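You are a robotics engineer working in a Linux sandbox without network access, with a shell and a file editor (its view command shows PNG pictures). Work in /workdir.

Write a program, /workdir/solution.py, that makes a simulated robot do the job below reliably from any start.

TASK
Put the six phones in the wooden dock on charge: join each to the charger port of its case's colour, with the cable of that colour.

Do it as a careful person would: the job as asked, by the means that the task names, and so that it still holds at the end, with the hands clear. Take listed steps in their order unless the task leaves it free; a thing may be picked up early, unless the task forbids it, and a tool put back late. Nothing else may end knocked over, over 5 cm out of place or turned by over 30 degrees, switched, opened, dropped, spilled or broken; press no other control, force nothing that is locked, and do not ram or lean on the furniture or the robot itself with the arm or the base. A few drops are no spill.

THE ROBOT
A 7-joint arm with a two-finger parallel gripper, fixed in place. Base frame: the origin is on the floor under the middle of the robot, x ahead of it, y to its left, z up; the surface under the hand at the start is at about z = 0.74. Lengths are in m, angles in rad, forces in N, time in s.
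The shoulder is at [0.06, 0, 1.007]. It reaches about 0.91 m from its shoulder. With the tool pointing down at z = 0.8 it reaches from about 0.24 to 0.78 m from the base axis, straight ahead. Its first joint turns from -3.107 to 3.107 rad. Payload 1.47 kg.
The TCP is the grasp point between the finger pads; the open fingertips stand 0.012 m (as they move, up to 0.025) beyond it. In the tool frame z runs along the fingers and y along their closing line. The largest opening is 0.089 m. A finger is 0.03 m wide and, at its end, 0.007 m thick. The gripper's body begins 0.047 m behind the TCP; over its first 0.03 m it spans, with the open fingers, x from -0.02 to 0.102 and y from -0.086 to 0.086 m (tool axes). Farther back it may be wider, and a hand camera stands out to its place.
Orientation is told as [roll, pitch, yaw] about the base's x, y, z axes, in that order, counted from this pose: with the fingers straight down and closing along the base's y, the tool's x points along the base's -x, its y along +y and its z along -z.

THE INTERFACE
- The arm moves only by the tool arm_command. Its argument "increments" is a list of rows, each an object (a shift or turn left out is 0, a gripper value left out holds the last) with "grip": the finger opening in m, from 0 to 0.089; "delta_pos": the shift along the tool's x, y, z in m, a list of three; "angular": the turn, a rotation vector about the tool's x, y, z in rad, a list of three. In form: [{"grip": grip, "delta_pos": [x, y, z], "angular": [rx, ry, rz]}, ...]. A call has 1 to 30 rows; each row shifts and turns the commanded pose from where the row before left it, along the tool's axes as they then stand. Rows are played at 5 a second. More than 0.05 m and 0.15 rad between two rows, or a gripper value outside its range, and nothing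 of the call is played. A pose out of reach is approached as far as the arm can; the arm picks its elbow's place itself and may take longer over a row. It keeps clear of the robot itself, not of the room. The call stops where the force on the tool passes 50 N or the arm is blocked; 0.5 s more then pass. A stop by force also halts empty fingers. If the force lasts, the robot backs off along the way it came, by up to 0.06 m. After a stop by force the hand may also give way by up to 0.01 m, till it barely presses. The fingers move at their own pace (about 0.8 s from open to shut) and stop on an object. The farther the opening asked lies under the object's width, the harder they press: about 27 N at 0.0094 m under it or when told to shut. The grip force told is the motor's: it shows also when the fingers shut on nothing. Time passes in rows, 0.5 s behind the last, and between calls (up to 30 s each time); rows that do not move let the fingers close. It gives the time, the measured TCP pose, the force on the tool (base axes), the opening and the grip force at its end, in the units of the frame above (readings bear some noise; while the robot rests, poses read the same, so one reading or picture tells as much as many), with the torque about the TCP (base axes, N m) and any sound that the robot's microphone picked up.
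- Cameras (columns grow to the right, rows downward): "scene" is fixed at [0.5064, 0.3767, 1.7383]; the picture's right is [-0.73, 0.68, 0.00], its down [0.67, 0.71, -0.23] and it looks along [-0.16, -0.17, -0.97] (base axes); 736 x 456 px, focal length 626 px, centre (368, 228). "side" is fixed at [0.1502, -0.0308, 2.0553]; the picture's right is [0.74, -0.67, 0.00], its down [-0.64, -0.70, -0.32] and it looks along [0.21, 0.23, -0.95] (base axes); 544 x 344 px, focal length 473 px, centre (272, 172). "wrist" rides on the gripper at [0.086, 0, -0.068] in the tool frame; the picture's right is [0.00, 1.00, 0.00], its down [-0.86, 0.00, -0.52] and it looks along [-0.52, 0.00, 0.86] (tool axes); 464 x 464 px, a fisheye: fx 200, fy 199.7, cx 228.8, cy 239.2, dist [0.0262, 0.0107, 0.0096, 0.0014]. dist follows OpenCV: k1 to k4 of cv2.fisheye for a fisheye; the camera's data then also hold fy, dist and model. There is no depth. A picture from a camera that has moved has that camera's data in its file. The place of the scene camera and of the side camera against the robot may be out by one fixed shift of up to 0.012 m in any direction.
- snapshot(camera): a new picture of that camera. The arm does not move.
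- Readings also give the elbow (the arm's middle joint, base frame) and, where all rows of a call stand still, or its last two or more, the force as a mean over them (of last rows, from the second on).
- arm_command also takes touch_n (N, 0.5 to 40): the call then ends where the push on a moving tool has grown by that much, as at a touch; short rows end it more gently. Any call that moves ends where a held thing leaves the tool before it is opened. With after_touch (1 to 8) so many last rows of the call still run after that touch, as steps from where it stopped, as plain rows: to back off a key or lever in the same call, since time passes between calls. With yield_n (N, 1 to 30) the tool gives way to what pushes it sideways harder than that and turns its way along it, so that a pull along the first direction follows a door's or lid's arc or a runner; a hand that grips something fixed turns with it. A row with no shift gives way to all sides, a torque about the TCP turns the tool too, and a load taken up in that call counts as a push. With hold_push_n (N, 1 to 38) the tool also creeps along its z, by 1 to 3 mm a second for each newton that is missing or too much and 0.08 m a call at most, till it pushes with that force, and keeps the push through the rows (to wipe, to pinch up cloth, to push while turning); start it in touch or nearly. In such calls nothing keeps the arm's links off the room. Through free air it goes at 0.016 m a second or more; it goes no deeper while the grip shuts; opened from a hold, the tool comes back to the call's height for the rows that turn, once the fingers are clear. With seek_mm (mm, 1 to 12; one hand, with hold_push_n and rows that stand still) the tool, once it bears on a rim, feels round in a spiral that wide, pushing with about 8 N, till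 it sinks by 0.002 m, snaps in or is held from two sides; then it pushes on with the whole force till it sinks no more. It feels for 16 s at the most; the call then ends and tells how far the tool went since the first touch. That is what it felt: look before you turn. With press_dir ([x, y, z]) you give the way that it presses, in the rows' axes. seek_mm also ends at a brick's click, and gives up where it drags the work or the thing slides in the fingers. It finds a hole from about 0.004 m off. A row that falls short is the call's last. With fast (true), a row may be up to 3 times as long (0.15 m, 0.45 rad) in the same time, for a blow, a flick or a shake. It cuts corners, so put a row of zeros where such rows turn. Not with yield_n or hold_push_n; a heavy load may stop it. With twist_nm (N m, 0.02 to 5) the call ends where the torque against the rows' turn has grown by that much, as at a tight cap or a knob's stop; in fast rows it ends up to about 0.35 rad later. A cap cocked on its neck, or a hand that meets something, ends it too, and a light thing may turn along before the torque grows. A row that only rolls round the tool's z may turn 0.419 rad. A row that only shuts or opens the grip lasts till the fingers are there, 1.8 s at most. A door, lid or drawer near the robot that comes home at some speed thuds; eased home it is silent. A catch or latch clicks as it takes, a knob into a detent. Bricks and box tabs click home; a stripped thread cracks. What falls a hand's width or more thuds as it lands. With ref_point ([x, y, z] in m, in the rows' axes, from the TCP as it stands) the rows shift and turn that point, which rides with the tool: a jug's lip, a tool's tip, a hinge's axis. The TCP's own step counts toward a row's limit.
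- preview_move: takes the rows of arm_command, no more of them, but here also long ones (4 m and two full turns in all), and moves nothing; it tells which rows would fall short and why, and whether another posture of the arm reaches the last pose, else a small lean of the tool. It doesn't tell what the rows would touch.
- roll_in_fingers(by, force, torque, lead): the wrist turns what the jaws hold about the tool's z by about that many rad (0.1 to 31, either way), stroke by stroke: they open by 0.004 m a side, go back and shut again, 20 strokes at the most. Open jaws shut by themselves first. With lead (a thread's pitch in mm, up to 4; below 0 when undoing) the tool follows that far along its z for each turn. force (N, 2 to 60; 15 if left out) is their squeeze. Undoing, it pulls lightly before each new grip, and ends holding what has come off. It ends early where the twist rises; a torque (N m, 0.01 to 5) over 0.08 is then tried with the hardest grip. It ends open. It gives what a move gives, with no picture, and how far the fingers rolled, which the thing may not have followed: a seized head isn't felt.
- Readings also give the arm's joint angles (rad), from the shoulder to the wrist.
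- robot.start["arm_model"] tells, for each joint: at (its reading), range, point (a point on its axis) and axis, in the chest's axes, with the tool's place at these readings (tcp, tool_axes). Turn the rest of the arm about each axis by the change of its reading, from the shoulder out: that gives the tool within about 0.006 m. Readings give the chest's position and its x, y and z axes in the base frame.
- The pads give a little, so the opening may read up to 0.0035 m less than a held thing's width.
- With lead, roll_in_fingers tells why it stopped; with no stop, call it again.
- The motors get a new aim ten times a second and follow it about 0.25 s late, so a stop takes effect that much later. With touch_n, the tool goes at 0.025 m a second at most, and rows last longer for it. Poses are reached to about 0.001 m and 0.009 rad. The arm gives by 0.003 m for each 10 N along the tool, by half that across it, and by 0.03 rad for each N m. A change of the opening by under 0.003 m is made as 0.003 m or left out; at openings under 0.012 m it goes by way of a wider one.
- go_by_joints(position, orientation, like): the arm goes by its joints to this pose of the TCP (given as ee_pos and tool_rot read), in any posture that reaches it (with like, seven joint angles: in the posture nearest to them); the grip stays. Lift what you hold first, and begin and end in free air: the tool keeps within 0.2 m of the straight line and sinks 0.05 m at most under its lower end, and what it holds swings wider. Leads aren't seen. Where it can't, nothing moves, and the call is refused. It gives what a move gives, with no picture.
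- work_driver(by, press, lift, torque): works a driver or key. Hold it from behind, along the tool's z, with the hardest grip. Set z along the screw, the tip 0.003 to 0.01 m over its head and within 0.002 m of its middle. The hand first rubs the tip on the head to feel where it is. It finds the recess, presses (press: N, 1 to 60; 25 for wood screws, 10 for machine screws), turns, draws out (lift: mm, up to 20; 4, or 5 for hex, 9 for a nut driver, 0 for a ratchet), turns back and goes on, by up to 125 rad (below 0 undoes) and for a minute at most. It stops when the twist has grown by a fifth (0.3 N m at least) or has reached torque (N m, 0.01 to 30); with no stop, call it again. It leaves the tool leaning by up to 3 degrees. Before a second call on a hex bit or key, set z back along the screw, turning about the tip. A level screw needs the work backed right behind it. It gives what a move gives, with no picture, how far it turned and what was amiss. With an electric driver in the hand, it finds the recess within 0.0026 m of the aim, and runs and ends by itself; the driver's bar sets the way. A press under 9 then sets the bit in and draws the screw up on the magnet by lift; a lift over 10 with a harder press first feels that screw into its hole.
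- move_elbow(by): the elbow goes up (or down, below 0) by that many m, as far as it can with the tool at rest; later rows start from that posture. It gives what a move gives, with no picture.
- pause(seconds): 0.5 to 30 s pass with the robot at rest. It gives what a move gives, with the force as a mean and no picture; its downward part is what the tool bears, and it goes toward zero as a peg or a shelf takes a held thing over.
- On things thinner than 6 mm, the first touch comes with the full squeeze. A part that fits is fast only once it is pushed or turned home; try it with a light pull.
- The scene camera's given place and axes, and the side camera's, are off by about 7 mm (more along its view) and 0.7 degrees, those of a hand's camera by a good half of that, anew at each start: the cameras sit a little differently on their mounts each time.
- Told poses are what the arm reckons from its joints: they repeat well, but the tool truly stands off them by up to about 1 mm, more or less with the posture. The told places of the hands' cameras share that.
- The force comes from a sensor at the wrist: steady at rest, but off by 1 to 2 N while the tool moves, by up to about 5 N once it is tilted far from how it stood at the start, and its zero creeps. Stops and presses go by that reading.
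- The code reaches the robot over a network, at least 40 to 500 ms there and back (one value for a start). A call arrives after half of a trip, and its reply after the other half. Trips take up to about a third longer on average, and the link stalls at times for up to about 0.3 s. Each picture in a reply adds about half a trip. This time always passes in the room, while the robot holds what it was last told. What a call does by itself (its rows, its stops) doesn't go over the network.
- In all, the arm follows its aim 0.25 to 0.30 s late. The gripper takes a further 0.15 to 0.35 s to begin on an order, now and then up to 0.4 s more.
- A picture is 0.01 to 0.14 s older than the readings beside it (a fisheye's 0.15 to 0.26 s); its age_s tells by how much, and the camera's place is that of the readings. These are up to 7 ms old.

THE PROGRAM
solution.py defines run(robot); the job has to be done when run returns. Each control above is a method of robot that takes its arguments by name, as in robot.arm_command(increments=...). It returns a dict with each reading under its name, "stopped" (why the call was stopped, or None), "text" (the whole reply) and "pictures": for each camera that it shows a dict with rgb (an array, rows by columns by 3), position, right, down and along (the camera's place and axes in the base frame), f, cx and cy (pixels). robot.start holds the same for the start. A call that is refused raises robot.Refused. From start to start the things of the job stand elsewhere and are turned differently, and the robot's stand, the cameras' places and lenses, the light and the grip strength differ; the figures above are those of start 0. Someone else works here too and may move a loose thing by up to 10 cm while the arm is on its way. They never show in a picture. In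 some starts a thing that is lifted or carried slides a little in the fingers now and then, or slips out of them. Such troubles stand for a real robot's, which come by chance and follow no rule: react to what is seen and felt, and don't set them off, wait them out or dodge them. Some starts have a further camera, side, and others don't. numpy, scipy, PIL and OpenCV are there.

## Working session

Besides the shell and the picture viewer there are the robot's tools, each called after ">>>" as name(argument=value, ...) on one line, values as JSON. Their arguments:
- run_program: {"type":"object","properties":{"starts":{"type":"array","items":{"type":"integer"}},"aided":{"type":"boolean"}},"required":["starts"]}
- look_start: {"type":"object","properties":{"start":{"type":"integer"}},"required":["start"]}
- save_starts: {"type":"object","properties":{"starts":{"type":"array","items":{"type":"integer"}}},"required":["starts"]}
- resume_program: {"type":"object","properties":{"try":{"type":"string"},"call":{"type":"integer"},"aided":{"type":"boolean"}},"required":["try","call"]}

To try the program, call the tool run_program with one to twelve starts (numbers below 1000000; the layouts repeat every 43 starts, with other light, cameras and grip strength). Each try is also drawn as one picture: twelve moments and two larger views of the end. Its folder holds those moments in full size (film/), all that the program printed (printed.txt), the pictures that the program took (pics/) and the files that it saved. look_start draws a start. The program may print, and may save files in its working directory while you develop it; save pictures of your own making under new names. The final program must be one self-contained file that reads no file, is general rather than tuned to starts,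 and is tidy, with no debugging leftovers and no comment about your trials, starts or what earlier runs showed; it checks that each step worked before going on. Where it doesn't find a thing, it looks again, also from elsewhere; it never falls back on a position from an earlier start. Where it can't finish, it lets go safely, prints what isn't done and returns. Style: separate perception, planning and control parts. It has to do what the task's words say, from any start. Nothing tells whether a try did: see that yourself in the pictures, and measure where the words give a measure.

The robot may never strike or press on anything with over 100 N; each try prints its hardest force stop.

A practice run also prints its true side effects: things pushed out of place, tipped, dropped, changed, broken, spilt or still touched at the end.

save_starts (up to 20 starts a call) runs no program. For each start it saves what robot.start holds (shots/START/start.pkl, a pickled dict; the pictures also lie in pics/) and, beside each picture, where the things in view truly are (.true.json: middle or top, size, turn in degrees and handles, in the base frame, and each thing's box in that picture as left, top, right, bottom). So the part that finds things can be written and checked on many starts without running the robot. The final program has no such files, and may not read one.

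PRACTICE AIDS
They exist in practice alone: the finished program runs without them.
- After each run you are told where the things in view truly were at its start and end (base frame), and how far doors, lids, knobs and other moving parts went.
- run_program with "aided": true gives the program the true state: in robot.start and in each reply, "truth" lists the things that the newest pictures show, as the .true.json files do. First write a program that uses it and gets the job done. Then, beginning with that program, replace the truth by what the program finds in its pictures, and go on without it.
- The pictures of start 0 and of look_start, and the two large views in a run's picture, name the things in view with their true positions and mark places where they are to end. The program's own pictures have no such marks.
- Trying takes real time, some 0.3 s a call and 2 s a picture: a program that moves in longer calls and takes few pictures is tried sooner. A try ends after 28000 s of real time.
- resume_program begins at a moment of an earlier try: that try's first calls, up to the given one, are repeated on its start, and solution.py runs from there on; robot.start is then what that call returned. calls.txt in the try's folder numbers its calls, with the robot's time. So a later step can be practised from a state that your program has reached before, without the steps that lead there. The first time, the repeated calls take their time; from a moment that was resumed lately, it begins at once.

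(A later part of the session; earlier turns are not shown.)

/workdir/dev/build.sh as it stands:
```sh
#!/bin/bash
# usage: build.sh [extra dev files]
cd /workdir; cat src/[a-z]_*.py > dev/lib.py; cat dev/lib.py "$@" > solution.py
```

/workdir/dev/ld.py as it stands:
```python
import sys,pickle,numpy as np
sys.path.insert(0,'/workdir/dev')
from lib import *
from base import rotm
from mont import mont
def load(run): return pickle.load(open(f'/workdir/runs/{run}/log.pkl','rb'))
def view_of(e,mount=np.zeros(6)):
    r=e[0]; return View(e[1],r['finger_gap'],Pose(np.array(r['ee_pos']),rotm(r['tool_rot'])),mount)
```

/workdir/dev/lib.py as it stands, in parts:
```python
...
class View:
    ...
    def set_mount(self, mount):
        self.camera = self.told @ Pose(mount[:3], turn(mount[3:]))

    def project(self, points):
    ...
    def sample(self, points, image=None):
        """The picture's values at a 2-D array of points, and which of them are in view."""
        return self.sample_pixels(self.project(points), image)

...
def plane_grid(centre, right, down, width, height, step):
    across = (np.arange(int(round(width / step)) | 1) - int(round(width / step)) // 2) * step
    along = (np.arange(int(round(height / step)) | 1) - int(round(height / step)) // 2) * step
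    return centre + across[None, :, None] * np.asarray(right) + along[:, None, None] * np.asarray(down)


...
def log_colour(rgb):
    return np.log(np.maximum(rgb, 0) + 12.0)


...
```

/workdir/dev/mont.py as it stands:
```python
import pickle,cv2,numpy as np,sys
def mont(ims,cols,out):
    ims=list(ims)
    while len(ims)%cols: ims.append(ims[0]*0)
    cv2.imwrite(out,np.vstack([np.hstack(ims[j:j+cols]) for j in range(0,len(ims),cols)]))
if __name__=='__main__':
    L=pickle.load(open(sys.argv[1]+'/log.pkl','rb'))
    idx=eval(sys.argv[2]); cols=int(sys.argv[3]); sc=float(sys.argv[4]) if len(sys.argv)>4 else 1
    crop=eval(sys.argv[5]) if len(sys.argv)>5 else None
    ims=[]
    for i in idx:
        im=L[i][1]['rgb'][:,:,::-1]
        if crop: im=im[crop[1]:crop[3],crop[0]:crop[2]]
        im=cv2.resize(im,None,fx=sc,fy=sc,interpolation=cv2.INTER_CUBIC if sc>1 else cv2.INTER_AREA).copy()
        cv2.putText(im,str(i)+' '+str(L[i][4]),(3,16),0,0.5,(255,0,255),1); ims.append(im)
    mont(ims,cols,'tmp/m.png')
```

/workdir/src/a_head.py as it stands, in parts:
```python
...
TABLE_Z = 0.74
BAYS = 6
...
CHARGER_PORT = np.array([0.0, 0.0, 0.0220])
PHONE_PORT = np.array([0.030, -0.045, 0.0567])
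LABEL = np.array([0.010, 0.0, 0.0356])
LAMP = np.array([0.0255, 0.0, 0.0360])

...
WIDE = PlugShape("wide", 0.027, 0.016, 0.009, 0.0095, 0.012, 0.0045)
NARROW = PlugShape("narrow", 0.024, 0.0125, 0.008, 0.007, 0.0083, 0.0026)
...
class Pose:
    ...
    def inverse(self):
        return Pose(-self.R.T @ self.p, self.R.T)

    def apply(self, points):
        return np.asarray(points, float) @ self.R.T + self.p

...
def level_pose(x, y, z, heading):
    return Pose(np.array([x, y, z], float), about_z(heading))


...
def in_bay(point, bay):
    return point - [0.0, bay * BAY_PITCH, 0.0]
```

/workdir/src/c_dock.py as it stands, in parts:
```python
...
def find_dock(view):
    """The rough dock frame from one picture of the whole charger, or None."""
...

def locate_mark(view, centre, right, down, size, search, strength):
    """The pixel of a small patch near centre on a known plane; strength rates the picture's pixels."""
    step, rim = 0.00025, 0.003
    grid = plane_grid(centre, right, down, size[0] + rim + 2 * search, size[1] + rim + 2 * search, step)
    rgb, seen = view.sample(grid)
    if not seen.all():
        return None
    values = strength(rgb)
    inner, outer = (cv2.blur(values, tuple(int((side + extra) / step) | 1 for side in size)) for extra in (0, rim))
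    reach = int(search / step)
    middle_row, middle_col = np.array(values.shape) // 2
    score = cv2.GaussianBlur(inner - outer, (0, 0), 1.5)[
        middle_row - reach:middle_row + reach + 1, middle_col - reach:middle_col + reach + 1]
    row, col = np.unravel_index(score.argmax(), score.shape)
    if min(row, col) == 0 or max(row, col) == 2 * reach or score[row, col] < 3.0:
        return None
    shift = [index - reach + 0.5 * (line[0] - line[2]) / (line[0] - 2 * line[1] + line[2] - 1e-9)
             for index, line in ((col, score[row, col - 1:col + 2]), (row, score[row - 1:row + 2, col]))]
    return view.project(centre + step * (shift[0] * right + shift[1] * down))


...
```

>>> run_program(starts=[3,4,5,6,7,8,9,10], aided=true)

```text
start 3: the program ran to its end; ended at 116 s after 73 calls; force stops 0; side effects: none; picture: runs/012_start3/film.png
truly, at the start (base frame, m): green usb cable middle [0.347, 0.36, 0.742]; green wide plug middle [0.39, 0.431, 0.744], turned -47.0 degrees; green narrow plug middle [0.421, 0.399, 0.744], turned -47.0 degrees; black usb cable middle [0.424, 0.259, 0.742]; black wide plug middle [0.451, 0.338, 0.744], turned -34.0 degrees; black narrow plug middle [0.487, 0.314, 0.744], turned -34.0 degrees; red usb cable middle [0.413, 0.158, 0.742]; red wide plug middle [0.475, 0.214, 0.744], turned -63.0 degrees; red narrow plug middle [0.495, 0.175, 0.744], turned -63.0 degrees; white usb cable middle [0.501, 0.145, 0.742]; white wide plug middle [0.574, 0.19, 0.744], turned -82.0 degrees; white narrow plug middle [0.58, 0.147, 0.744], turned -82.0 degrees; yellow usb cable middle [0.656, 0.064, 0.748]; yellow wide plug middle [0.683, 0.144, 0.744], turned -38.0 degrees; yellow narrow plug middle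 [0.718, 0.117, 0.744], turned -38.0 degrees; blue usb cable middle [0.599, 0.037, 0.742]
truly, at the end (base frame, m): green usb cable middle [0.347, 0.36, 0.742]; green wide plug middle [0.39, 0.431, 0.744], turned -47.0 degrees; green narrow plug middle [0.421, 0.399, 0.744], turned -47.0 degrees; black usb cable middle [0.426, 0.258, 0.742]; black wide plug middle [0.451, 0.338, 0.744], turned -32.0 degrees; black narrow plug middle [0.487, 0.314, 0.744], turned -33.0 degrees; red usb cable middle [0.413, 0.158, 0.742]; red wide plug middle [0.475, 0.214, 0.744], turned -63.0 degrees; red narrow plug middle [0.495, 0.175, 0.744], turned -63.0 degrees; white usb cable middle [0.502, 0.143, 0.742]; white wide plug middle [0.574, 0.19, 0.744], turned -81.0 degrees; white narrow plug middle [0.581, 0.146, 0.744], turned -81.0 degrees; yellow usb cable middle [0.656, 0.064, 0.748]; yellow wide plug middle [0.683, 0.144, 0.744], turned -38.0 degrees; yellow narrow plug middle [0.718, 0.117, 0.744], turned -38.0 degrees; blue usb cable middle [0.599, 0.037, 0.742]

start 4: the program ran to its end; ended at 81 s after 73 calls; force stops 0; side effects: none; picture: runs/012_start4/film.png
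truly, at the start (base frame, m): green usb cable middle [0.268, 0.427, 0.742]; green wide plug middle [0.338, 0.472, 0.744], turned -72.0 degrees; green narrow plug middle [0.352, 0.43, 0.744], turned -72.0 degrees; black usb cable middle [0.4, 0.34, 0.742]; black wide plug middle [0.411, 0.423, 0.744], turned -23.0 degrees; black narrow plug middle [0.452, 0.406, 0.744], turned -23.0 degrees; red usb cable middle [0.496, 0.268, 0.742]; red wide plug middle [0.507, 0.349, 0.744], turned -19.0 degrees; red narrow plug middle [0.549, 0.335, 0.744], turned -19.0 degrees; white usb cable middle [0.508, 0.183, 0.742]; white wide plug middle [0.53, 0.263, 0.744], turned -31.0 degrees; white narrow plug middle [0.568, 0.241, 0.744], turned -31.0 degrees; yellow usb cable middle [0.503, 0.091, 0.742]; yellow wide plug middle [0.557, 0.155, 0.744], turned -55.0 degrees; yellow narrow plug middle [0.583, 0.119, 0.744], turned -55.0 degrees; blue usb cable middle [0.668, 0.104, 0.742]
truly, at the end (base frame, m): green usb cable middle [0.268, 0.427, 0.742]; green wide plug middle [0.338, 0.472, 0.744], turned -72.0 degrees; green narrow plug middle [0.352, 0.43, 0.744], turned -72.0 degrees; black usb cable middle [0.402, 0.339, 0.742]; black wide plug middle [0.412, 0.423, 0.744], turned -21.0 degrees; black narrow plug middle [0.452, 0.406, 0.744], turned -22.0 degrees; red usb cable middle [0.496, 0.268, 0.742]; red wide plug middle [0.507, 0.349, 0.744], turned -19.0 degrees; red narrow plug middle [0.549, 0.335, 0.744], turned -19.0 degrees; white usb cable middle [0.509, 0.182, 0.742]; white wide plug middle [0.53, 0.263, 0.744], turned -31.0 degrees; white narrow plug middle [0.568, 0.241, 0.744], turned -30.0 degrees; yellow usb cable middle [0.503, 0.091, 0.742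]; yellow wide plug middle [0.557, 0.155, 0.744], turned -55.0 degrees; yellow narrow plug middle [0.583, 0.119, 0.744], turned -55.0 degrees; blue usb cable middle [0.668, 0.104, 0.742]

start 5: the program crashed; ended at 43 s after 27 calls; force stops 0; side effects: none; picture: runs/012_start5/film.png
truly, at the start (base frame, m): green usb cable middle [0.245, 0.34, 0.743]; green wide plug middle [0.307, 0.397, 0.744], turned -62.0 degrees; green narrow plug middle [0.326, 0.359, 0.745], turned -62.0 degrees; black usb cable middle [0.308, 0.35, 0.742]; black wide plug middle [0.38, 0.392, 0.744], turned -75.0 degrees; black narrow plug middle [0.392, 0.35, 0.744], turned -74.0 degrees; red usb cable middle [0.422, 0.33, 0.742]; red wide plug middle [0.462, 0.407, 0.744], turned -52.0 degrees; red narrow plug middle [0.49, 0.372, 0.744], turned -52.0 degrees; white usb cable middle [0.532, 0.204, 0.742]; white wide plug middle [0.574, 0.276, 0.744], turned -45.0 degrees; white narrow plug middle [0.605, 0.245, 0.744], turned -45.0 degrees; yellow usb cable middle [0.56, 0.1, 0.742]; yellow wide plug middle [0.58, 0.181, 0.744], turned -29.0 degrees; yellow narrow plug middle [0.619, 0.16, 0.744], turned -29.0 degrees; blue usb cable middle [0.577, 0.021, 0.742]
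truly, at the end (base frame, m): green usb cable middle [0.245, 0.34, 0.743]; green wide plug middle [0.307, 0.397, 0.744], turned -62.0 degrees; green narrow plug middle [0.326, 0.359, 0.745], turned -62.0 degrees; black usb cable middle [0.308, 0.35, 0.742]; black wide plug middle [0.38, 0.392, 0.744], turned -75.0 degrees; black narrow plug middle [0.392, 0.35, 0.744], turned -74.0 degrees; red usb cable middle [0.422, 0.33, 0.742]; red wide plug middle [0.462, 0.407, 0.744], turned -52.0 degrees; red narrow plug middle [0.49, 0.372, 0.744], turned -52.0 degrees; white usb cable middle [0.532, 0.204, 0.742]; white wide plug middle [0.574, 0.276, 0.744], turned -45.0 degrees; white narrow plug middle [0.605, 0.245, 0.744], turned -45.0 degrees; yellow usb cable middle [0.56, 0.1, 0.742]; yellow wide plug middle [0.58, 0.181, 0.744], turned -29.0 degrees; yellow narrow plug middle [0.619, 0.16, 0.744], turned -29.0 degrees; blue usb cable middle [0.577, 0.021, 0.742]
Traceback (most recent call last):
  File "solution.py", line 416, in run
    mount,dock,ok=calibrate(V,dock); a.say('cal',mount,dock.p,dock.heading,ok,np.median(calibrate.errors),len(calibrate.errors))
                                                                                        ^^^^^^^^^^^^^^^^
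AttributeError: 'function' object has no attribute 'errors'

start 6: the program crashed; ended at 49 s after 27 calls; force stops 0; side effects: none; picture: runs/012_start6/film.png
truly, at the start (base frame, m): green usb cable middle [0.172, 0.457, 0.742]; green wide plug middle [0.236, 0.51, 0.744], turned -65.0 degrees; green narrow plug middle [0.255, 0.471, 0.744], turned -65.0 degrees; black usb cable middle [0.283, 0.35, 0.742]; black wide plug middle [0.3, 0.432, 0.744], turned -27.0 degrees; black narrow plug middle [0.339, 0.412, 0.744], turned -27.0 degrees; red usb cable middle [0.406, 0.352, 0.742]; red wide plug middle [0.436, 0.43, 0.744], turned -37.0 degrees; red narrow plug middle [0.472, 0.403, 0.744], turned -37.0 degrees; white usb cable middle [0.467, 0.284, 0.742]; white wide plug middle [0.501, 0.36, 0.744], turned -40.0 degrees; white narrow plug middle [0.535, 0.332, 0.744], turned -40.0 degrees; yellow usb cable middle [0.532, 0.192, 0.744]; yellow wide plug middle [0.55, 0.277, 0.744], turned -26.0 degrees; yellow narrow plug middle [0.592, 0.249, 0.745], turned -28.0 degrees; blue usb cable middle [0.576, 0.187, 0.742]
truly, at the end (base frame, m): green usb cable middle [0.172, 0.457, 0.742]; green wide plug middle [0.236, 0.51, 0.744], turned -65.0 degrees; green narrow plug middle [0.255, 0.471, 0.744], turned -65.0 degrees; black usb cable middle [0.283, 0.35, 0.742]; black wide plug middle [0.3, 0.432, 0.744], turned -27.0 degrees; black narrow plug middle [0.339, 0.412, 0.744], turned -27.0 degrees; red usb cable middle [0.406, 0.352, 0.742]; red wide plug middle [0.436, 0.43, 0.744], turned -37.0 degrees; red narrow plug middle [0.472, 0.403, 0.744], turned -37.0 degrees; white usb cable middle [0.467, 0.284, 0.742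]; white wide plug middle [0.501, 0.36, 0.744], turned -40.0 degrees; white narrow plug middle [0.535, 0.332, 0.744], turned -40.0 degrees; yellow usb cable middle [0.532, 0.192, 0.744]; yellow wide plug middle [0.55, 0.277, 0.744], turned -26.0 degrees; yellow narrow plug middle [0.592, 0.249, 0.745], turned -28.0 degrees; blue usb cable middle [0.576, 0.187, 0.742]
Traceback (most recent call last):
  File "solution.py", line 416, in run
    mount,dock,ok=calibrate(V,dock); a.say('cal',mount,dock.p,dock.heading,ok,np.median(calibrate.errors),len(calibrate.errors))
                                                                                        ^^^^^^^^^^^^^^^^
AttributeError: 'function' object has no attribute 'errors'

start 7: the program ran to its end; ended at 81 s after 73 calls; force stops 0; side effects: none; picture: runs/012_start7/film.png
truly, at the start (base frame, m): green usb cable middle [0.377, 0.125, 0.742]; green wide plug middle [0.441, 0.178, 0.744], turned -66.0 degrees; green narrow plug middle [0.46, 0.138, 0.744], turned -66.0 degrees; black usb cable middle [0.332, 0.03, 0.742]; black wide plug middle [0.405, 0.071, 0.744], turned -76.0 degrees; black narrow plug middle [0.416, 0.028, 0.744], turned -76.0 degrees; red usb cable middle [0.374, -0.056, 0.742]; red wide plug middle [0.449, -0.019, 0.744], turned -79.0 degrees; red narrow plug middle [0.458, -0.062, 0.744], turned -79.0 degrees; white usb cable middle [0.39, -0.122, 0.742]; white wide plug middle [0.474, -0.123, 0.744], turned -105.0 degrees; white narrow plug middle [0.462, -0.165, 0.744], turned -105.0 degrees; yellow usb cable middle [0.324, -0.221, 0.742]; yellow wide plug middle [0.399, -0.182, 0.744], turned -78.0 degrees; yellow narrow plug middle [0.408, -0.225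, 0.744], turned -78.0 degrees; blue usb cable middle [0.396, -0.356, 0.742]
truly, at the end (base frame, m): green usb cable middle [0.377, 0.125, 0.742]; green wide plug middle [0.441, 0.178, 0.744], turned -66.0 degrees; green narrow plug middle [0.46, 0.138, 0.744], turned -66.0 degrees; black usb cable middle [0.333, 0.027, 0.742]; black wide plug middle [0.405, 0.07, 0.744], turned -73.0 degrees; black narrow plug middle [0.416, 0.028, 0.744], turned -75.0 degrees; red usb cable middle [0.374, -0.056, 0.742]; red wide plug middle [0.449, -0.019, 0.744], turned -79.0 degrees; red narrow plug middle [0.458, -0.062, 0.744], turned -79.0 degrees; white usb cable middle [0.39, -0.125, 0.742]; white wide plug middle [0.474, -0.123, 0.744], turned -103.0 degrees; white narrow plug middle [0.462, -0.165, 0.744], turned -104.0 degrees; yellow usb cable middle [0.324, -0.221, 0.742]; yellow wide plug middle [0.399, -0.182, 0.744], turned -78.0 degrees; yellow narrow plug middle [0.408, -0.225, 0.744], turned -78.0 degrees; blue usb cable middle [0.396, -0.356, 0.742]

start 8: the program ran to its end; ended at 98 s after 73 calls; force stops 0; side effects: none; picture: runs/012_start8/film.png
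truly, at the start (base frame, m): green usb cable middle [0.198, 0.378, 0.742]; green wide plug middle [0.275, 0.409, 0.744], turned -83.0 degrees; green narrow plug middle [0.28, 0.365, 0.744], turned -83.0 degrees; black usb cable middle [0.388, 0.312, 0.742]; black wide plug middle [0.43, 0.384, 0.744], turned -46.0 degrees; black narrow plug middle [0.461, 0.352, 0.744], turned -46.0 degrees; red usb cable middle [0.397, 0.242, 0.742]; red wide plug middle [0.467, 0.289, 0.744], turned -72.0 degrees; red narrow plug middle [0.481, 0.247, 0.744], turned -72.0 degrees; white usb cable middle [0.474, 0.157, 0.742]; white wide plug middle [0.527, 0.221, 0.744], turned -55.0 degrees; white narrow plug middle [0.553, 0.185, 0.744], turned -55.0 degrees; yellow usb cable middle [0.512, 0.048, 0.742]; yellow wide plug middle [0.56, 0.117, 0.744], turned -50.0 degrees; yellow narrow plug middle [0.588, 0.083, 0.744], turned -50.0 degrees; blue usb cable middle [0.751, 0.01, 0.742]
truly, at the end (base frame, m): green usb cable middle [0.198, 0.378, 0.742]; green wide plug middle [0.275, 0.409, 0.744], turned -83.0 degrees; green narrow plug middle [0.28, 0.365, 0.744], turned -83.0 degrees; black usb cable middle [0.39, 0.31, 0.742]; black wide plug middle [0.431, 0.384, 0.744], turned -43.0 degrees; black narrow plug middle [0.462, 0.352, 0.744], turned -45.0 degrees; red usb cable middle [0.397, 0.242, 0.742]; red wide plug middle [0.467, 0.289, 0.744], turned -72.0 degrees; red narrow plug middle [0.481, 0.247, 0.744], turned -72.0 degrees; white usb cable middle [0.477, 0.154, 0.742]; white wide plug middle [0.528, 0.221, 0.744], turned -52.0 degrees; white narrow plug middle [0.554, 0.184, 0.744], turned -54.0 degrees; yellow usb cable middle [0.512, 0.048, 0.742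]; yellow wide plug middle [0.56, 0.117, 0.744], turned -50.0 degrees; yellow narrow plug middle [0.588, 0.083, 0.744], turned -50.0 degrees; blue usb cable middle [0.751, 0.01, 0.742]

start 9: the program ran to its end; ended at 85 s after 73 calls; force stops 0; side effects: none; picture: runs/012_start9/film.png
truly, at the start (base frame, m): green usb cable middle [0.424, 0.25, 0.742]; green wide plug middle [0.504, 0.226, 0.744], turned -122.0 degrees; green narrow plug middle [0.481, 0.189, 0.744], turned -122.0 degrees; black usb cable middle [0.395, 0.052, 0.743]; black wide plug middle [0.459, 0.107, 0.744], turned -64.0 degrees; black narrow plug middle [0.476, 0.068, 0.745], turned -63.0 degrees; red usb cable middle [0.417, 0.009, 0.743]; red wide plug middle [0.5, 0.015, 0.744], turned -102.0 degrees; red narrow plug middle [0.491, -0.028, 0.744], turned -102.0 degrees; white usb cable middle [0.364, -0.134, 0.742]; white wide plug middle [0.443, -0.108, 0.744], turned -87.0 degrees; white narrow plug middle [0.445, -0.152, 0.744], turned -87.0 degrees; yellow usb cable middle [0.436, -0.23, 0.742]; yellow wide plug middle [0.519, -0.218, 0.744], turned -97.0 degrees; yellow narrow plug middle [0.514, -0.262, 0.744], turned -97.0 degrees; blue usb cable middle [0.484, -0.353, 0.742]
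truly, at the end (base frame, m): green usb cable middle [0.424, 0.25, 0.742]; green wide plug middle [0.504, 0.226, 0.744], turned -122.0 degrees; green narrow plug middle [0.481, 0.189, 0.744], turned -122.0 degrees; black usb cable middle [0.399, 0.046, 0.743]; black wide plug middle [0.459, 0.106, 0.744], turned -60.0 degrees; black narrow plug middle [0.478, 0.068, 0.745], turned -59.0 degrees; red usb cable middle [0.417, 0.009, 0.743]; red wide plug middle [0.5, 0.015, 0.744], turned -102.0 degrees; red narrow plug middle [0.491, -0.028, 0.744], turned -102.0 degrees; white usb cable middle [0.364, -0.137, 0.742]; white wide plug middle [0.443, -0.109, 0.744], turned -85.0 degrees; white narrow plug middle [0.445, -0.152, 0.744], turned -86.0 degrees; yellow usb cable middle [0.436, -0.23, 0.742]; yellow wide plug middle [0.519, -0.218, 0.744], turned -97.0 degrees; yellow narrow plug middle [0.514, -0.262, 0.744], turned -97.0 degrees; blue usb cable middle [0.484, -0.353, 0.742]

start 10: the program ran to its end; ended at 87 s after 73 calls; force stops 0; side effects: none; picture: runs/012_start10/film.png
truly, at the start (base frame, m): green usb cable middle [0.367, 0.378, 0.742]; green wide plug middle [0.398, 0.455, 0.744], turned -37.0 degrees; green narrow plug middle [0.434, 0.429, 0.744], turned -37.0 degrees; black usb cable middle [0.361, 0.331, 0.744]; black wide plug middle [0.439, 0.359, 0.745], turned -87.0 degrees; black narrow plug middle [0.444, 0.315, 0.744], turned -86.0 degrees; red usb cable middle [0.473, 0.204, 0.742]; red wide plug middle [0.49, 0.286, 0.744], turned -27.0 degrees; red narrow plug middle [0.529, 0.266, 0.744], turned -27.0 degrees; white usb cable middle [0.542, 0.16, 0.742]; white wide plug middle [0.599,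 0.221, 0.744], turned -58.0 degrees; white narrow plug middle [0.622, 0.184, 0.744], turned -58.0 degrees; yellow usb cable middle [0.626, 0.147, 0.742]; yellow wide plug middle [0.7, 0.191, 0.744], turned -80.0 degrees; yellow narrow plug middle [0.708, 0.148, 0.744], turned -80.0 degrees; blue usb cable middle [0.644, -0.055, 0.742]
truly, at the end (base frame, m): green usb cable middle [0.367, 0.378, 0.742]; green wide plug middle [0.398, 0.455, 0.744], turned -37.0 degrees; green narrow plug middle [0.434, 0.429, 0.744], turned -37.0 degrees; black usb cable middle [0.361, 0.328, 0.744]; black wide plug middle [0.439, 0.359, 0.745], turned -84.0 degrees; black narrow plug middle [0.444, 0.313, 0.744], turned -85.0 degrees; red usb cable middle [0.473, 0.204, 0.742]; red wide plug middle [0.49, 0.286, 0.744], turned -27.0 degrees; red narrow plug middle [0.529, 0.266, 0.744], turned -27.0 degrees; white usb cable middle [0.544, 0.158, 0.742]; white wide plug middle [0.599, 0.221, 0.744], turned -56.0 degrees; white narrow plug middle [0.623, 0.183, 0.744], turned -58.0 degrees; yellow usb cable middle [0.626, 0.146, 0.742]; yellow wide plug middle [0.699, 0.192, 0.744], turned -80.0 degrees; yellow narrow plug middle [0.708, 0.148, 0.744], turned -80.0 degrees; blue usb cable middle [0.644, -0.055, 0.742]
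```

```bash
cd /workdir; grep -E "^(dock|cal)" runs/012_start*/log.txt | cut -c10-220; cd dev; python3 - <<'EOF'
from ld import *
ims=[]
for s in (3,4,5,6,7,8,9,10):
    L=load(f'012_start{s}'); ims.append(cv2.resize(L[0][1]['rgb'][:,:,::-1],None,fx=.8,fy=.8,interpolation=cv2.INTER_AREA))
for s in (5,6):
    L=load(f'012_start{s}')
    for i in (2,4): ims.append(cv2.resize(L[i][1]['rgb'][:,:,::-1],None,fx=.8,fy=.8,interpolation=cv2.INTER_AREA))
mont(ims,4,'../tmp/m.png')
EOF
```

```text
start10/log.txt:dock (array([0.46687996, 0.48820585, 0.74      ]), 0.7773978471096408)
start10/log.txt:cal [-0.00325769  0.00145728 -0.01064317  0.00133362  0.00308826 -0.00719561] [0.4658531  0.49669087 0.74170717] 0.7870671915124682 True 0.23203620145749368 28
start3/log.txt:dock (array([0.4354703 , 0.46548207, 0.74      ]), 0.7814921726116731)
start3/log.txt:cal [ 0.0022654   0.00153133 -0.00012377 -0.00373452  0.00147204 -0.00113669] [0.43163927 0.45943352 0.74135026] 0.7853455198179914 True 0.22846851898923307 27
start4/log.txt:dock (array([0.42913302, 0.52341327, 0.74      ]), 0.7880785491905901)
start4/log.txt:cal [-0.0010239   0.00220376 -0.00950553 -0.00150837  0.00131741  0.00662879] [0.4311451  0.52942706 0.73995835] 0.7833546553521425 True 0.23511307273266707 29
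start5/log.txt:dock (array([0.43008726, 0.54456782, 0.74      ]), 0.7968054462692904)
start6/log.txt:dock (array([0.37207318, 0.60778044, 0.74      ]), 0.7736340002476891)
start7/log.txt:dock (array([0.52510016, 0.17354306, 0.74      ]), 0.00555549840069247)
start7/log.txt:cal [ 0.00324299 -0.00047308 -0.00133223  0.00430741  0.00260192  0.00774276] [0.52903363 0.16973807 0.73969133] -4.2357243524617824e-05 True 0.23853766188087344 30
start8/log.txt:dock (array([0.39524958, 0.49711444, 0.74      ]), 0.7932100239246578)
start8/log.txt:cal [ 0.00057974 -0.00317401  0.00271562 -0.0028745  -0.00531804 -0.00012255] [0.39654049 0.49493602 0.74025359] 0.7847779114666406 True 0.17538177102007063 26
start9/log.txt:dock (array([0.57898915, 0.26195223, 0.74      ]), -0.00549445020321726)
start9/log.txt:cal [-0.00022115 -0.00172265  0.00481011  0.00703153  0.00725797 -0.00035512] [0.5790879  0.26073372 0.73946747] -0.00019559767906324437 False 0.2035623816520138 26
```

View /workdir/tmp/m.png

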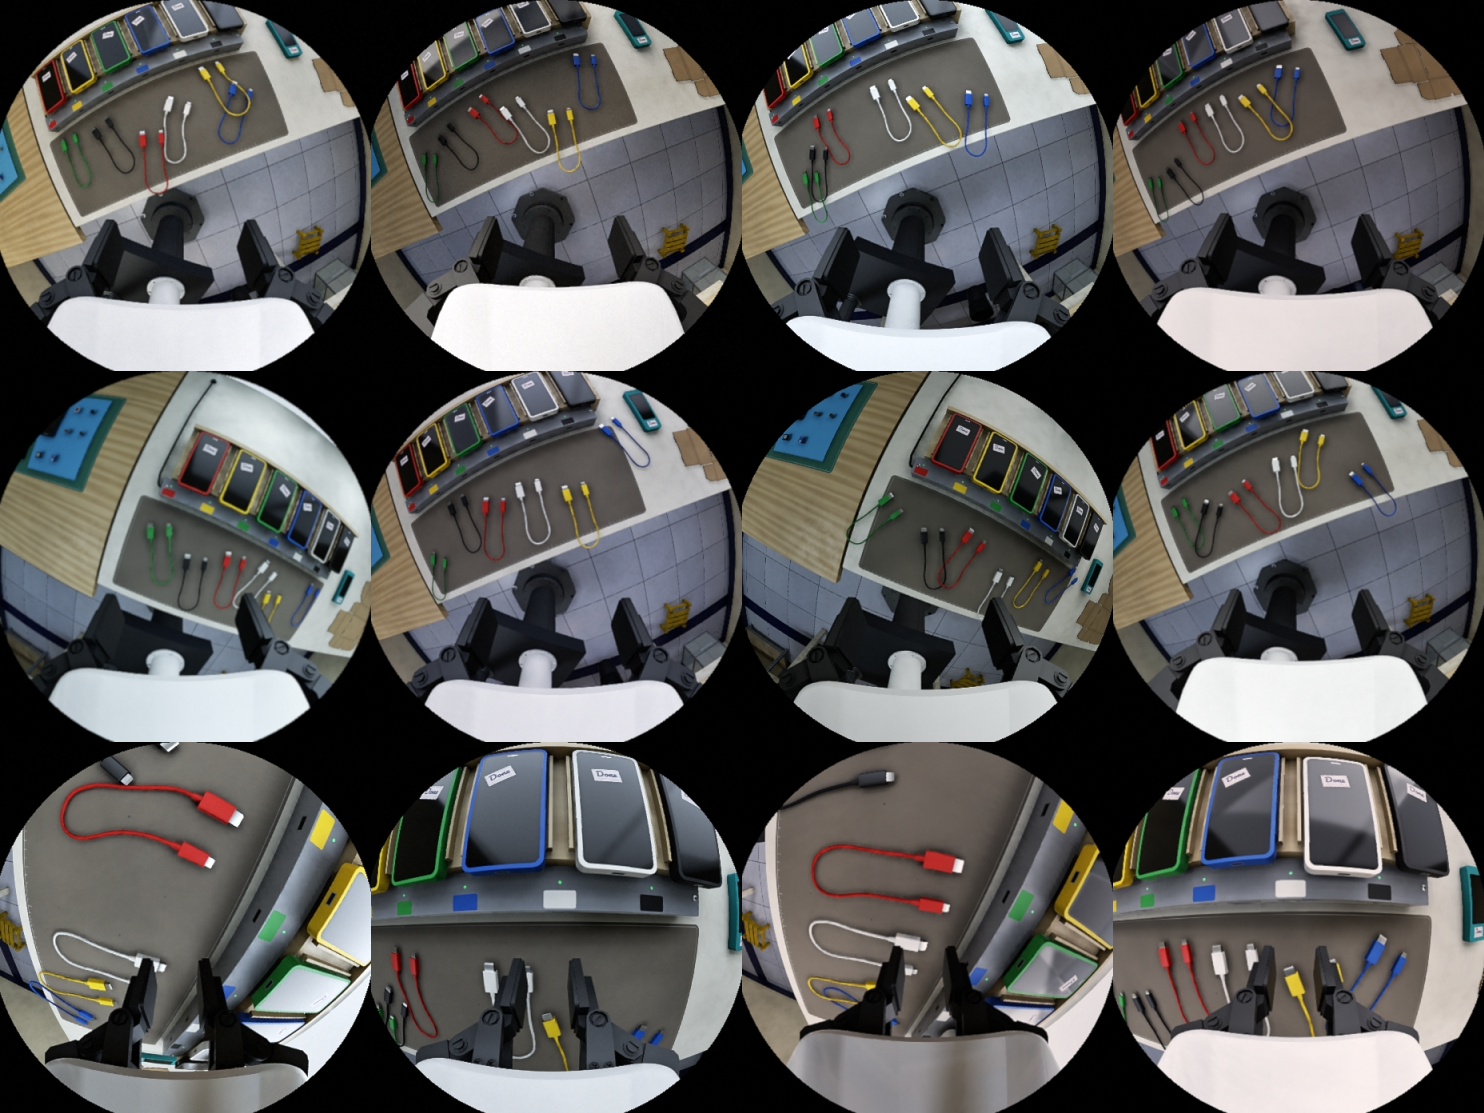

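```bash
cd /workdir; python3 - <<'EOF'
s=open('src/c_dock.py').read()
a=s.index('def locate_mark')
s=s[:a]+'''def label_colours(view, dock):
    spots = [[x, y, 0.0] for x in (-0.002, 0.002) for y in (-0.005, 0.0, 0.005)]
    middles = np.array([in_bay(LABEL, bay) for bay in range(BAYS)])[:, None]
    return np.median(log_colour(view.sample(dock.apply(middles + spots))[0]), axis=1)


def locate_mark(view, centre, right, down, size, search, strength, step=0.00025):
    """The pixel of a patch near centre on a known plane, or None; strength rates the picture's pixels."""
    rim = 12 * step
    grid = plane_grid(centre, right, down, size[0] + rim + 2 * search, size[1] + rim + 2 * search, step)
    rgb, seen = view.sample(grid)
    values = strength(rgb)
    inner, outer = (tuple(int((side + extra) / step) | 1 for side in size) for extra in (0, rim))
    score = cv2.GaussianBlur(cv2.blur(values, inner) - cv2.blur(values, outer), (0, 0), 1.5)
    score[cv2.blur(seen.astype(np.float32), outer) < 0.999] = -np.inf
    reach = int(search / step)
    middle_row, middle_col = np.array(values.shape) // 2
    score = score[middle_row - reach:middle_row + reach + 1, middle_col - reach:middle_col + reach + 1]
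    row, col = np.unravel_index(score.argmax(), score.shape)
    if min(row, col) == 0 or max(row, col) == 2 * reach or score[row - 1:row + 2, col - 1:col + 2].min() < 3.0:
        return None
    shift = [index - reach + 0.5 * (line[0] - line[2]) / (line[0] - 2 * line[1] + line[2] - 1e-9)
             for index, line in ((col, score[row, col - 1:col + 2]), (row, score[row - 1:row + 2, col]))]
    return view.project(centre + step * (shift[0] * right + shift[1] * down))


def locate_label(view, dock, bay, colour, search):
    centre = dock.apply(in_bay(LABEL, bay))
    if np.linalg.norm(centre - view.camera.p) > 0.27:
        return None
    return locate_mark(view, centre, dock.R[:, 0], dock.R[:, 1], LABEL_SIZE, search,
                       lambda rgb: -50 * np.minimum(np.linalg.norm(log_colour(rgb) - colour, axis=2), 1.2),
                       step=0.0007)


def locate_lamp(view, dock, bay, search):
    centre = dock.apply(in_bay(LAMP, bay))
    eye = dock.inverse().apply(view.camera.p)
    sight_at_phone_top = np.interp(PHONE_TOP, [LAMP[2], eye[2]], [LAMP[0], eye[0]])
    if np.linalg.norm(centre - view.camera.p) > 0.27 or sight_at_phone_top > PHONE_PORT[0] - 0.002:
        return None
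    return locate_mark(view, centre, dock.R[:, 0], dock.R[:, 1], (0.003, 0.003), search,
                       lambda rgb: 2 * rgb[..., 1] - rgb[..., 0] * 0.5 - rgb[..., 2] * 0.5)


def locate_port(view, dock, point, shape, search):
    centre = dock.apply(point)
    ray = centre - view.camera.p
    if np.linalg.norm(ray) > 0.24 or ray @ dock.R[:, 0] < 0.35 * np.linalg.norm(ray):
        return None
    return locate_mark(view, centre, dock.R[:, 1], dock.R[:, 2], (shape.tip_width + 0.0006, shape.tip_height + 0.0006),
                       search, lambda rgb: -60 * np.log(np.maximum(rgb.max(axis=2), 0) + 20))


def calibrate(views, dock, colours):
    """Fit the camera's mount and the dock frame to the charger's labels, lamps and ports in many views.

    Returns the mount and the dock frame, or None where too few of the marks agree.
    """
    def unpack(x):
        for view in views:
            view.set_mount(x[:6])
        return level_pose(*x[6:])

    def misfit(x, marks):
        frame = unpack(x)
        errors = [view.project(frame.apply(point)) - pixel for view, point, pixel in marks]
        return np.concatenate(errors + [x[:3] / 0.03, x[3:6] / 0.04, [(x[8] - TABLE_Z) / 0.003]])

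    x = np.r_[np.zeros(6), dock.p, dock.heading]
    for search, scale in ((0.024, 3.0), (0.012, 1.0), (0.005, 0.6), (0.003, 0.3)):
        dock, marks = unpack(x), []
        for view, bay in itertools.product(views, range(BAYS)):
            port = in_bay(CHARGER_PORT, bay)
            if search > 0.01:
                found = [(in_bay(LABEL, bay), locate_label(view, dock, bay, colours[bay], search))]
            else:
                found = [(in_bay(LAMP, bay), locate_lamp(view, dock, bay, search)),
                         (port, locate_port(view, dock, port, WIDE, search))]
            marks += [(view, point, pixel) for point, pixel in found if pixel is not None]
        if len(marks) < 10:
            return None
        fit = least_squares(misfit, x, args=(marks,), loss="cauchy", f_scale=scale, x_scale=0.001)
        x, errors = fit.x, np.linalg.norm(fit.fun[:-7].reshape(-1, 2), axis=1)
        debug("calibrate", len(marks), np.percentile(errors, [50, 90]).round(2), x.round(4))  # DEV
    agreeing = {round(point[1], 3) for (_, point, _), error in zip(marks, errors) if error < 1.0}
    return (x[:6], unpack(x)) if len(agreeing) == BAYS and np.median(errors) < 0.8 else None


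def measure_phone_port(views, dock, bay):
    """Where a phone's port lies in the dock frame: each phone has some play in its bay."""
    nominal = in_bay(PHONE_PORT, bay)
    marks = [(view, locate_port(view, dock, nominal, NARROW, 0.005)) for view in views]
    marks = [(view, pixel) for view, pixel in marks if pixel is not None]
    if not marks:
        return None

    def misfit(shift):
        errors = [view.project(dock.apply(nominal + shift)) - pixel for view, pixel in marks]
        return np.concatenate(errors + [shift / [0.006, 0.008, 0.001]])

    fit = least_squares(misfit, np.zeros(3), loss="soft_l1", f_scale=0.5, x_scale=0.001)
    debug("phone", bay, len(marks), (fit.x * 1000).round(1), abs(fit.fun[:-3]).max().round(2))  # DEV
    return nominal + fit.x
'''
open('src/c_dock.py','w').write(s)
s=open('src/a_head.py').read()
s=s.replace("LAMP = np","LABEL_SIZE = (0.016, 0.028)\nPHONE_TOP = 0.063\nLAMP = np")
s+='''

def debug(*words):  # DEV
    print(*words, file=debug.file, flush=True)  # DEV
debug.file = None  # DEV
'''
open('src/a_head.py','w').write(s)
EOF
bash dev/build.sh; cd dev; cat > c1.py <<'EOF'
from ld import *
import time
for run in ['011_start0','011_start2']+[f'012_start{s}' for s in range(3,11)]:
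    L=load(run); v=view_of(L[0]); d=find_dock(v); V=[view_of(e) for e in L[1:13]]; t=time.time()
    print(run); r=calibrate(V,d,label_colours(v,d))
    if r:
        pickle.dump((r[0],r[1].p,r[1].heading),open(f'../runs/{run}/cal.pkl','wb'))
        import lib,io
        lib.debug.file=io.StringIO(); P=[measure_phone_port(V,r[1],b) for b in range(6)]; lib.debug.file=None
        print([None if p is None else ((p-in_bay(PHONE_PORT,b))*1000).round(1).tolist() for b,p in enumerate(P)])
    print(r is not None,round(time.time()-t,1))
EOF
python3 c1.py | cut -c1-200
```

```text
011_start0
calibrate 15 [0.36 1.23] [-0.0018  0.0008  0.005   0.0013  0.0032 -0.0043  0.3615  0.5295  0.74
  0.7823]
calibrate 14 [0.35 0.86] [-0.0019  0.0012  0.0055  0.0048  0.0041 -0.0034  0.3616  0.5295  0.7396
  0.7823]
calibrate 35 [0.21 0.37] [-0.002   0.0013  0.0054  0.0043  0.0038 -0.0048  0.3606  0.5288  0.7396
  0.7844]
calibrate 35 [0.21 0.38] [-0.002   0.0013  0.0053  0.0042  0.0037 -0.005   0.3606  0.5288  0.7396
  0.7843]
[[0.0, -0.1, -0.1], [0.1, 0.1, 0.0], [0.2, 0.0, -0.2], [-0.1, 0.1, 0.1], [2.5, -0.4, -0.7], [0.1, 0.3, 0.0]]
True 0.3
011_start2
calibrate 17 [0.36 0.72] [9.000e-04 1.400e-03 1.170e-02 3.400e-03 4.000e-04 2.400e-03 3.252e-01
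 5.658e-01 7.398e-01 7.848e-01]
calibrate 16 [0.34 0.71] [9.000e-04 1.100e-03 1.180e-02 1.500e-03 2.000e-04 2.300e-03 3.251e-01
 5.657e-01 7.398e-01 7.850e-01]
calibrate 33 [0.25 0.52] [9.000e-04 1.100e-03 1.160e-02 4.000e-04 0.000e+00 1.900e-03 3.246e-01
 5.651e-01 7.397e-01 7.853e-01]
calibrate 33 [0.22 0.58] [9.000e-04 1.100e-03 1.160e-02 4.000e-04 3.000e-04 2.200e-03 3.246e-01
 5.651e-01 7.397e-01 7.852e-01]
[[-0.0, -0.1, 0.1], [-0.3, 0.3, 0.1], [0.2, 0.3, -0.2], [-1.2, 0.4, -0.0], [0.2, -0.0, -0.0], None]
True 0.3
012_start3
calibrate 18 [0.55 1.07] [ 2.400e-03  4.000e-04  1.600e-03 -4.700e-03  1.600e-03 -5.200e-03
  4.320e-01  4.603e-01  7.397e-01  7.842e-01]
calibrate 18 [0.37 1.4 ] [ 2.400e-03  4.000e-04  9.000e-04 -7.000e-03  1.200e-03 -2.700e-03
  4.320e-01  4.601e-01  7.403e-01  7.852e-01]
calibrate 36 [0.26 0.45] [ 2.200e-03  1.000e-03  2.000e-04 -6.400e-03  1.900e-03 -8.000e-04
  4.319e-01  4.596e-01  7.407e-01  7.848e-01]
calibrate 36 [0.26 0.47] [ 2.300e-03  1.000e-03  1.000e-04 -6.500e-03  1.600e-03 -7.000e-04
  4.319e-01  4.596e-01  7.408e-01  7.848e-01]
[[-0.0, 0.2, 0.1], [-0.0, 0.1, -0.0], [0.3, -0.0, -0.0], [-0.1, -0.0, 0.1], [0.1, 0.0, 0.2], None]
True 0.3
012_start4
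calibrate 15 [ 0.67 12.99] [-0.0008  0.0032 -0.0077  0.0083  0.0011  0.0072  0.4326  0.5306  0.7388
  0.7814]
calibrate 15 [0.32 0.84] [-0.0011  0.0018 -0.0095 -0.0032  0.0027  0.0083  0.4325  0.5303  0.7399
  0.7809]
calibrate 43 [0.33 0.7 ] [-0.0014  0.0019 -0.0098 -0.0043  0.0032  0.0065  0.4309  0.5292  0.74
  0.7844]
calibrate 43 [0.32 0.72] [-0.0014  0.0019 -0.0097 -0.0038  0.0028  0.0064  0.4309  0.5292  0.74
  0.7844]
[[-0.0, -0.4, 0.2], [-0.0, 0.1, 0.0], [0.2, 0.2, -0.2], [-4.4, -0.2, -0.1], [-0.1, 0.3, -0.1], None]
True 0.4
012_start5
calibrate 13 [0.53 0.7 ] [ 0.0047 -0.0027  0.0096 -0.0036  0.0039  0.0053  0.4311  0.53    0.7403
  0.7838]
calibrate 13 [0.54 1.04] [ 0.0048 -0.0029  0.0098 -0.0048  0.0034  0.0061  0.4311  0.5299  0.7401
  0.7838]
calibrate 34 [0.28 0.65] [ 5.200e-03 -2.900e-03  9.800e-03 -6.300e-03  4.000e-04  4.900e-03
  4.304e-01  5.292e-01  7.399e-01  7.853e-01]
calibrate 33 [0.27 0.72] [ 5.200e-03 -2.900e-03  9.800e-03 -6.000e-03  2.000e-04  5.500e-03
  4.305e-01  5.292e-01  7.398e-01  7.852e-01]
[[-0.0, -0.1, -0.1], [0.1, 0.2, -0.0], [0.3, 0.1, -0.0], [0.4, 0.0, -0.0], [-0.2, 0.0, 0.0], None]
True 0.3
012_start6
calibrate 19 [0.66 1.23] [ 2.000e-04  7.700e-03  9.000e-04  3.600e-03  5.400e-03 -6.500e-03
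  3.617e-01  6.016e-01  7.393e-01  7.833e-01]
calibrate 20 [0.52 1.16] [ 1.000e-04  7.600e-03  7.000e-04  2.400e-03  6.200e-03 -6.100e-03
  3.616e-01  6.014e-01  7.395e-01  7.839e-01]
calibrate 38 [0.23 0.52] [ 3.000e-04  7.300e-03 -0.000e+00 -2.300e-03  5.200e-03 -7.600e-03
  3.604e-01  6.005e-01  7.397e-01  7.857e-01]
calibrate 34 [0.22 0.52] [ 3.000e-04  7.400e-03 -1.000e-04 -1.900e-03  5.100e-03 -7.600e-03
  3.604e-01  6.005e-01  7.398e-01  7.857e-01]
[[-0.0, -0.1, 0.0], [0.2, 0.2, 0.1], [0.3, 0.0, -0.0], [0.2, -0.2, -0.1], [-0.9, 0.9, 0.1], None]
True 0.3
012_start7
calibrate 14 [ 0.43 18.68] [ 0.0039 -0.0016 -0.0025 -0.0047  0.0008  0.0086  0.5301  0.1695  0.7404
 -0.0016]
calibrate 13 [0.39 0.87] [ 3.700e-03 -1.200e-03 -1.800e-03  5.000e-04  9.000e-04  8.000e-03
  5.303e-01  1.696e-01  7.400e-01 -8.000e-04]
calibrate 36 [0.25 0.46] [ 3.200e-03 -4.000e-04 -1.400e-03  4.700e-03  2.700e-03  7.500e-03
  5.290e-01  1.697e-01  7.398e-01  2.000e-04]
calibrate 36 [0.27 0.45] [ 3.200e-03 -4.000e-04 -1.400e-03  4.500e-03  2.800e-03  7.600e-03
  5.290e-01  1.697e-01  7.398e-01  0.000e+00]
[[-0.1, -0.1, 0.2], [-0.0, 0.3, -0.0], [0.2, 0.1, -0.1], [-0.0, 0.1, -0.0], [-0.0, 0.2, 0.1], None]
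True 0.3
012_start8
calibrate 14 [0.42 0.78] [ 2.000e-04 -2.900e-03  3.900e-03  2.800e-03 -4.800e-03  4.000e-04
  3.973e-01  4.960e-01  7.395e-01  7.837e-01]
calibrate 14 [0.28 0.72] [ 3.000e-04 -3.100e-03  3.700e-03  2.000e-03 -4.900e-03  4.000e-04
  3.974e-01  4.959e-01  7.397e-01  7.842e-01]
calibrate 35 [0.2  0.41] [ 6.000e-04 -3.500e-03  2.900e-03 -4.700e-03 -5.200e-03 -4.000e-04
  3.965e-01  4.949e-01  7.400e-01  7.851e-01]
calibrate 33 [0.18 0.42] [ 6.000e-04 -3.500e-03  2.800e-03 -5.000e-03 -5.200e-03 -2.000e-04
  3.965e-01  4.949e-01  7.401e-01  7.850e-01]
[[0.0, -0.2, 0.1], [-0.0, 0.1, 0.1], [0.3, 0.2, 0.0], [0.1, 0.1, -0.0], [0.5, -0.1, -0.1], None]
True 0.3
012_start9
calibrate 12 [ 0.73 17.12] [ 1.000e-04 -3.500e-03  4.300e-03 -5.500e-03  7.100e-03 -1.400e-03
  5.806e-01  2.605e-01  7.400e-01 -3.700e-03]
calibrate 12 [0.43 4.86] [-3.000e-04  5.200e-03  4.300e-03  5.040e-02  7.200e-03 -1.000e-04
  5.790e-01  2.607e-01  7.423e-01 -4.000e-04]
calibrate 27 [0.22 6.88] [-3.000e-04 -1.500e-03  4.700e-03  8.100e-03  7.400e-03 -3.000e-04
  5.790e-01  2.607e-01  7.397e-01 -1.000e-04]
calibrate 31 [0.22 0.39] [-3.000e-04 -1.800e-03  4.700e-03  6.400e-03  7.500e-03 -7.000e-04
  5.790e-01  2.607e-01  7.396e-01  1.000e-04]
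False 0.3
012_start10
calibrate 16 [0.68 1.36] [-0.0039  0.0016 -0.0088  0.0043  0.0042 -0.0061  0.4666  0.4975  0.7399
  0.7864]
calibrate 18 [0.44 1.08] [-0.0038  0.0012 -0.0088  0.0057  0.0039 -0.0066  0.4669  0.4976  0.7402
  0.7872]
calibrate 39 [0.23 0.5 ] [-0.0034  0.0009 -0.0104 -0.0011  0.0034 -0.0072  0.4659  0.4967  0.7413
  0.7873]
calibrate 40 [0.23 0.58] [-0.0034  0.0009 -0.0104 -0.0014  0.0037 -0.0074  0.4658  0.4967  0.7413
  0.7874]
[[-0.1, -0.1, 0.3], [-0.1, 0.1, 0.1], [0.1, 0.1, 0.0], None, [-0.2, -0.2, 0.2], None]
True 0.3
```

```bash
cd /workdir; python3 dev/mont.py runs/012_start9 "range(1,13)" 4 0.8; grep -v "^\[" runs/012_start9/log.txt | sed -n 4,12p | cut -c1-250
```

```text
move[0.5087 0.2023 0.825 ] t8.1 p[0.509, 0.2024, 0.8246] r[0.002, 0.004, -1.246] F[0.5, -0.5, -0.1] g0.03 gf0.1 
move[0.5077 0.0223 0.825 ] t10.3 p[0.5076, 0.0225, 0.8249] r[0.002, 0.004, -1.246] F[0.1, -0.3, -0.1] g0.03 gf0.1 
move[ 0.5067 -0.1577  0.825 ] t12.5 p[0.5074, -0.1579, 0.8245] r[0.002, 0.004, -1.246] F[0.0, -0.3, 0.0] g0.03 gf0.1 
move[ 0.507  -0.0977  0.825 ] t16.7 p[0.5071, -0.0975, 0.8242] r[-0.002, 0.45, 3.136] F[-0.9, -0.5, 0.0] g0.03 gf0.0 
move[0.5085 0.1723 0.825 ] t19.3 p[0.509, 0.1724, 0.8249] r[-0.002, 0.45, 3.136] F[-0.8, -0.5, 0.4] g0.03 gf0.1 
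move[0.5087 0.2123 0.825 ] t23.6 p[0.5097, 0.2126, 0.8247] r[-0.002, 0.002, 1.234] F[0.3, -0.3, 0.3] g0.03 gf0.0 
move[0.5077 0.0323 0.825 ] t25.8 p[0.5078, 0.0326, 0.8249] r[-0.002, 0.002, 1.236] F[0.5, -0.2, 0.0] g0.03 gf0.0 
move[ 0.5067 -0.1477  0.825 ] t28.0 p[0.5068, -0.148, 0.8247] r[-0.002, 0.002, 1.236] F[0.4, -0.1, -0.1] g0.03 gf0.1 
move[ 0.4061 -0.2571  0.89  ] t32.2 p[0.4056, -0.2564, 0.8898] r[0.002, 0.0, 3.133] F[0.3, -0.2, 0.0] g0.0888 gf0.0 
```

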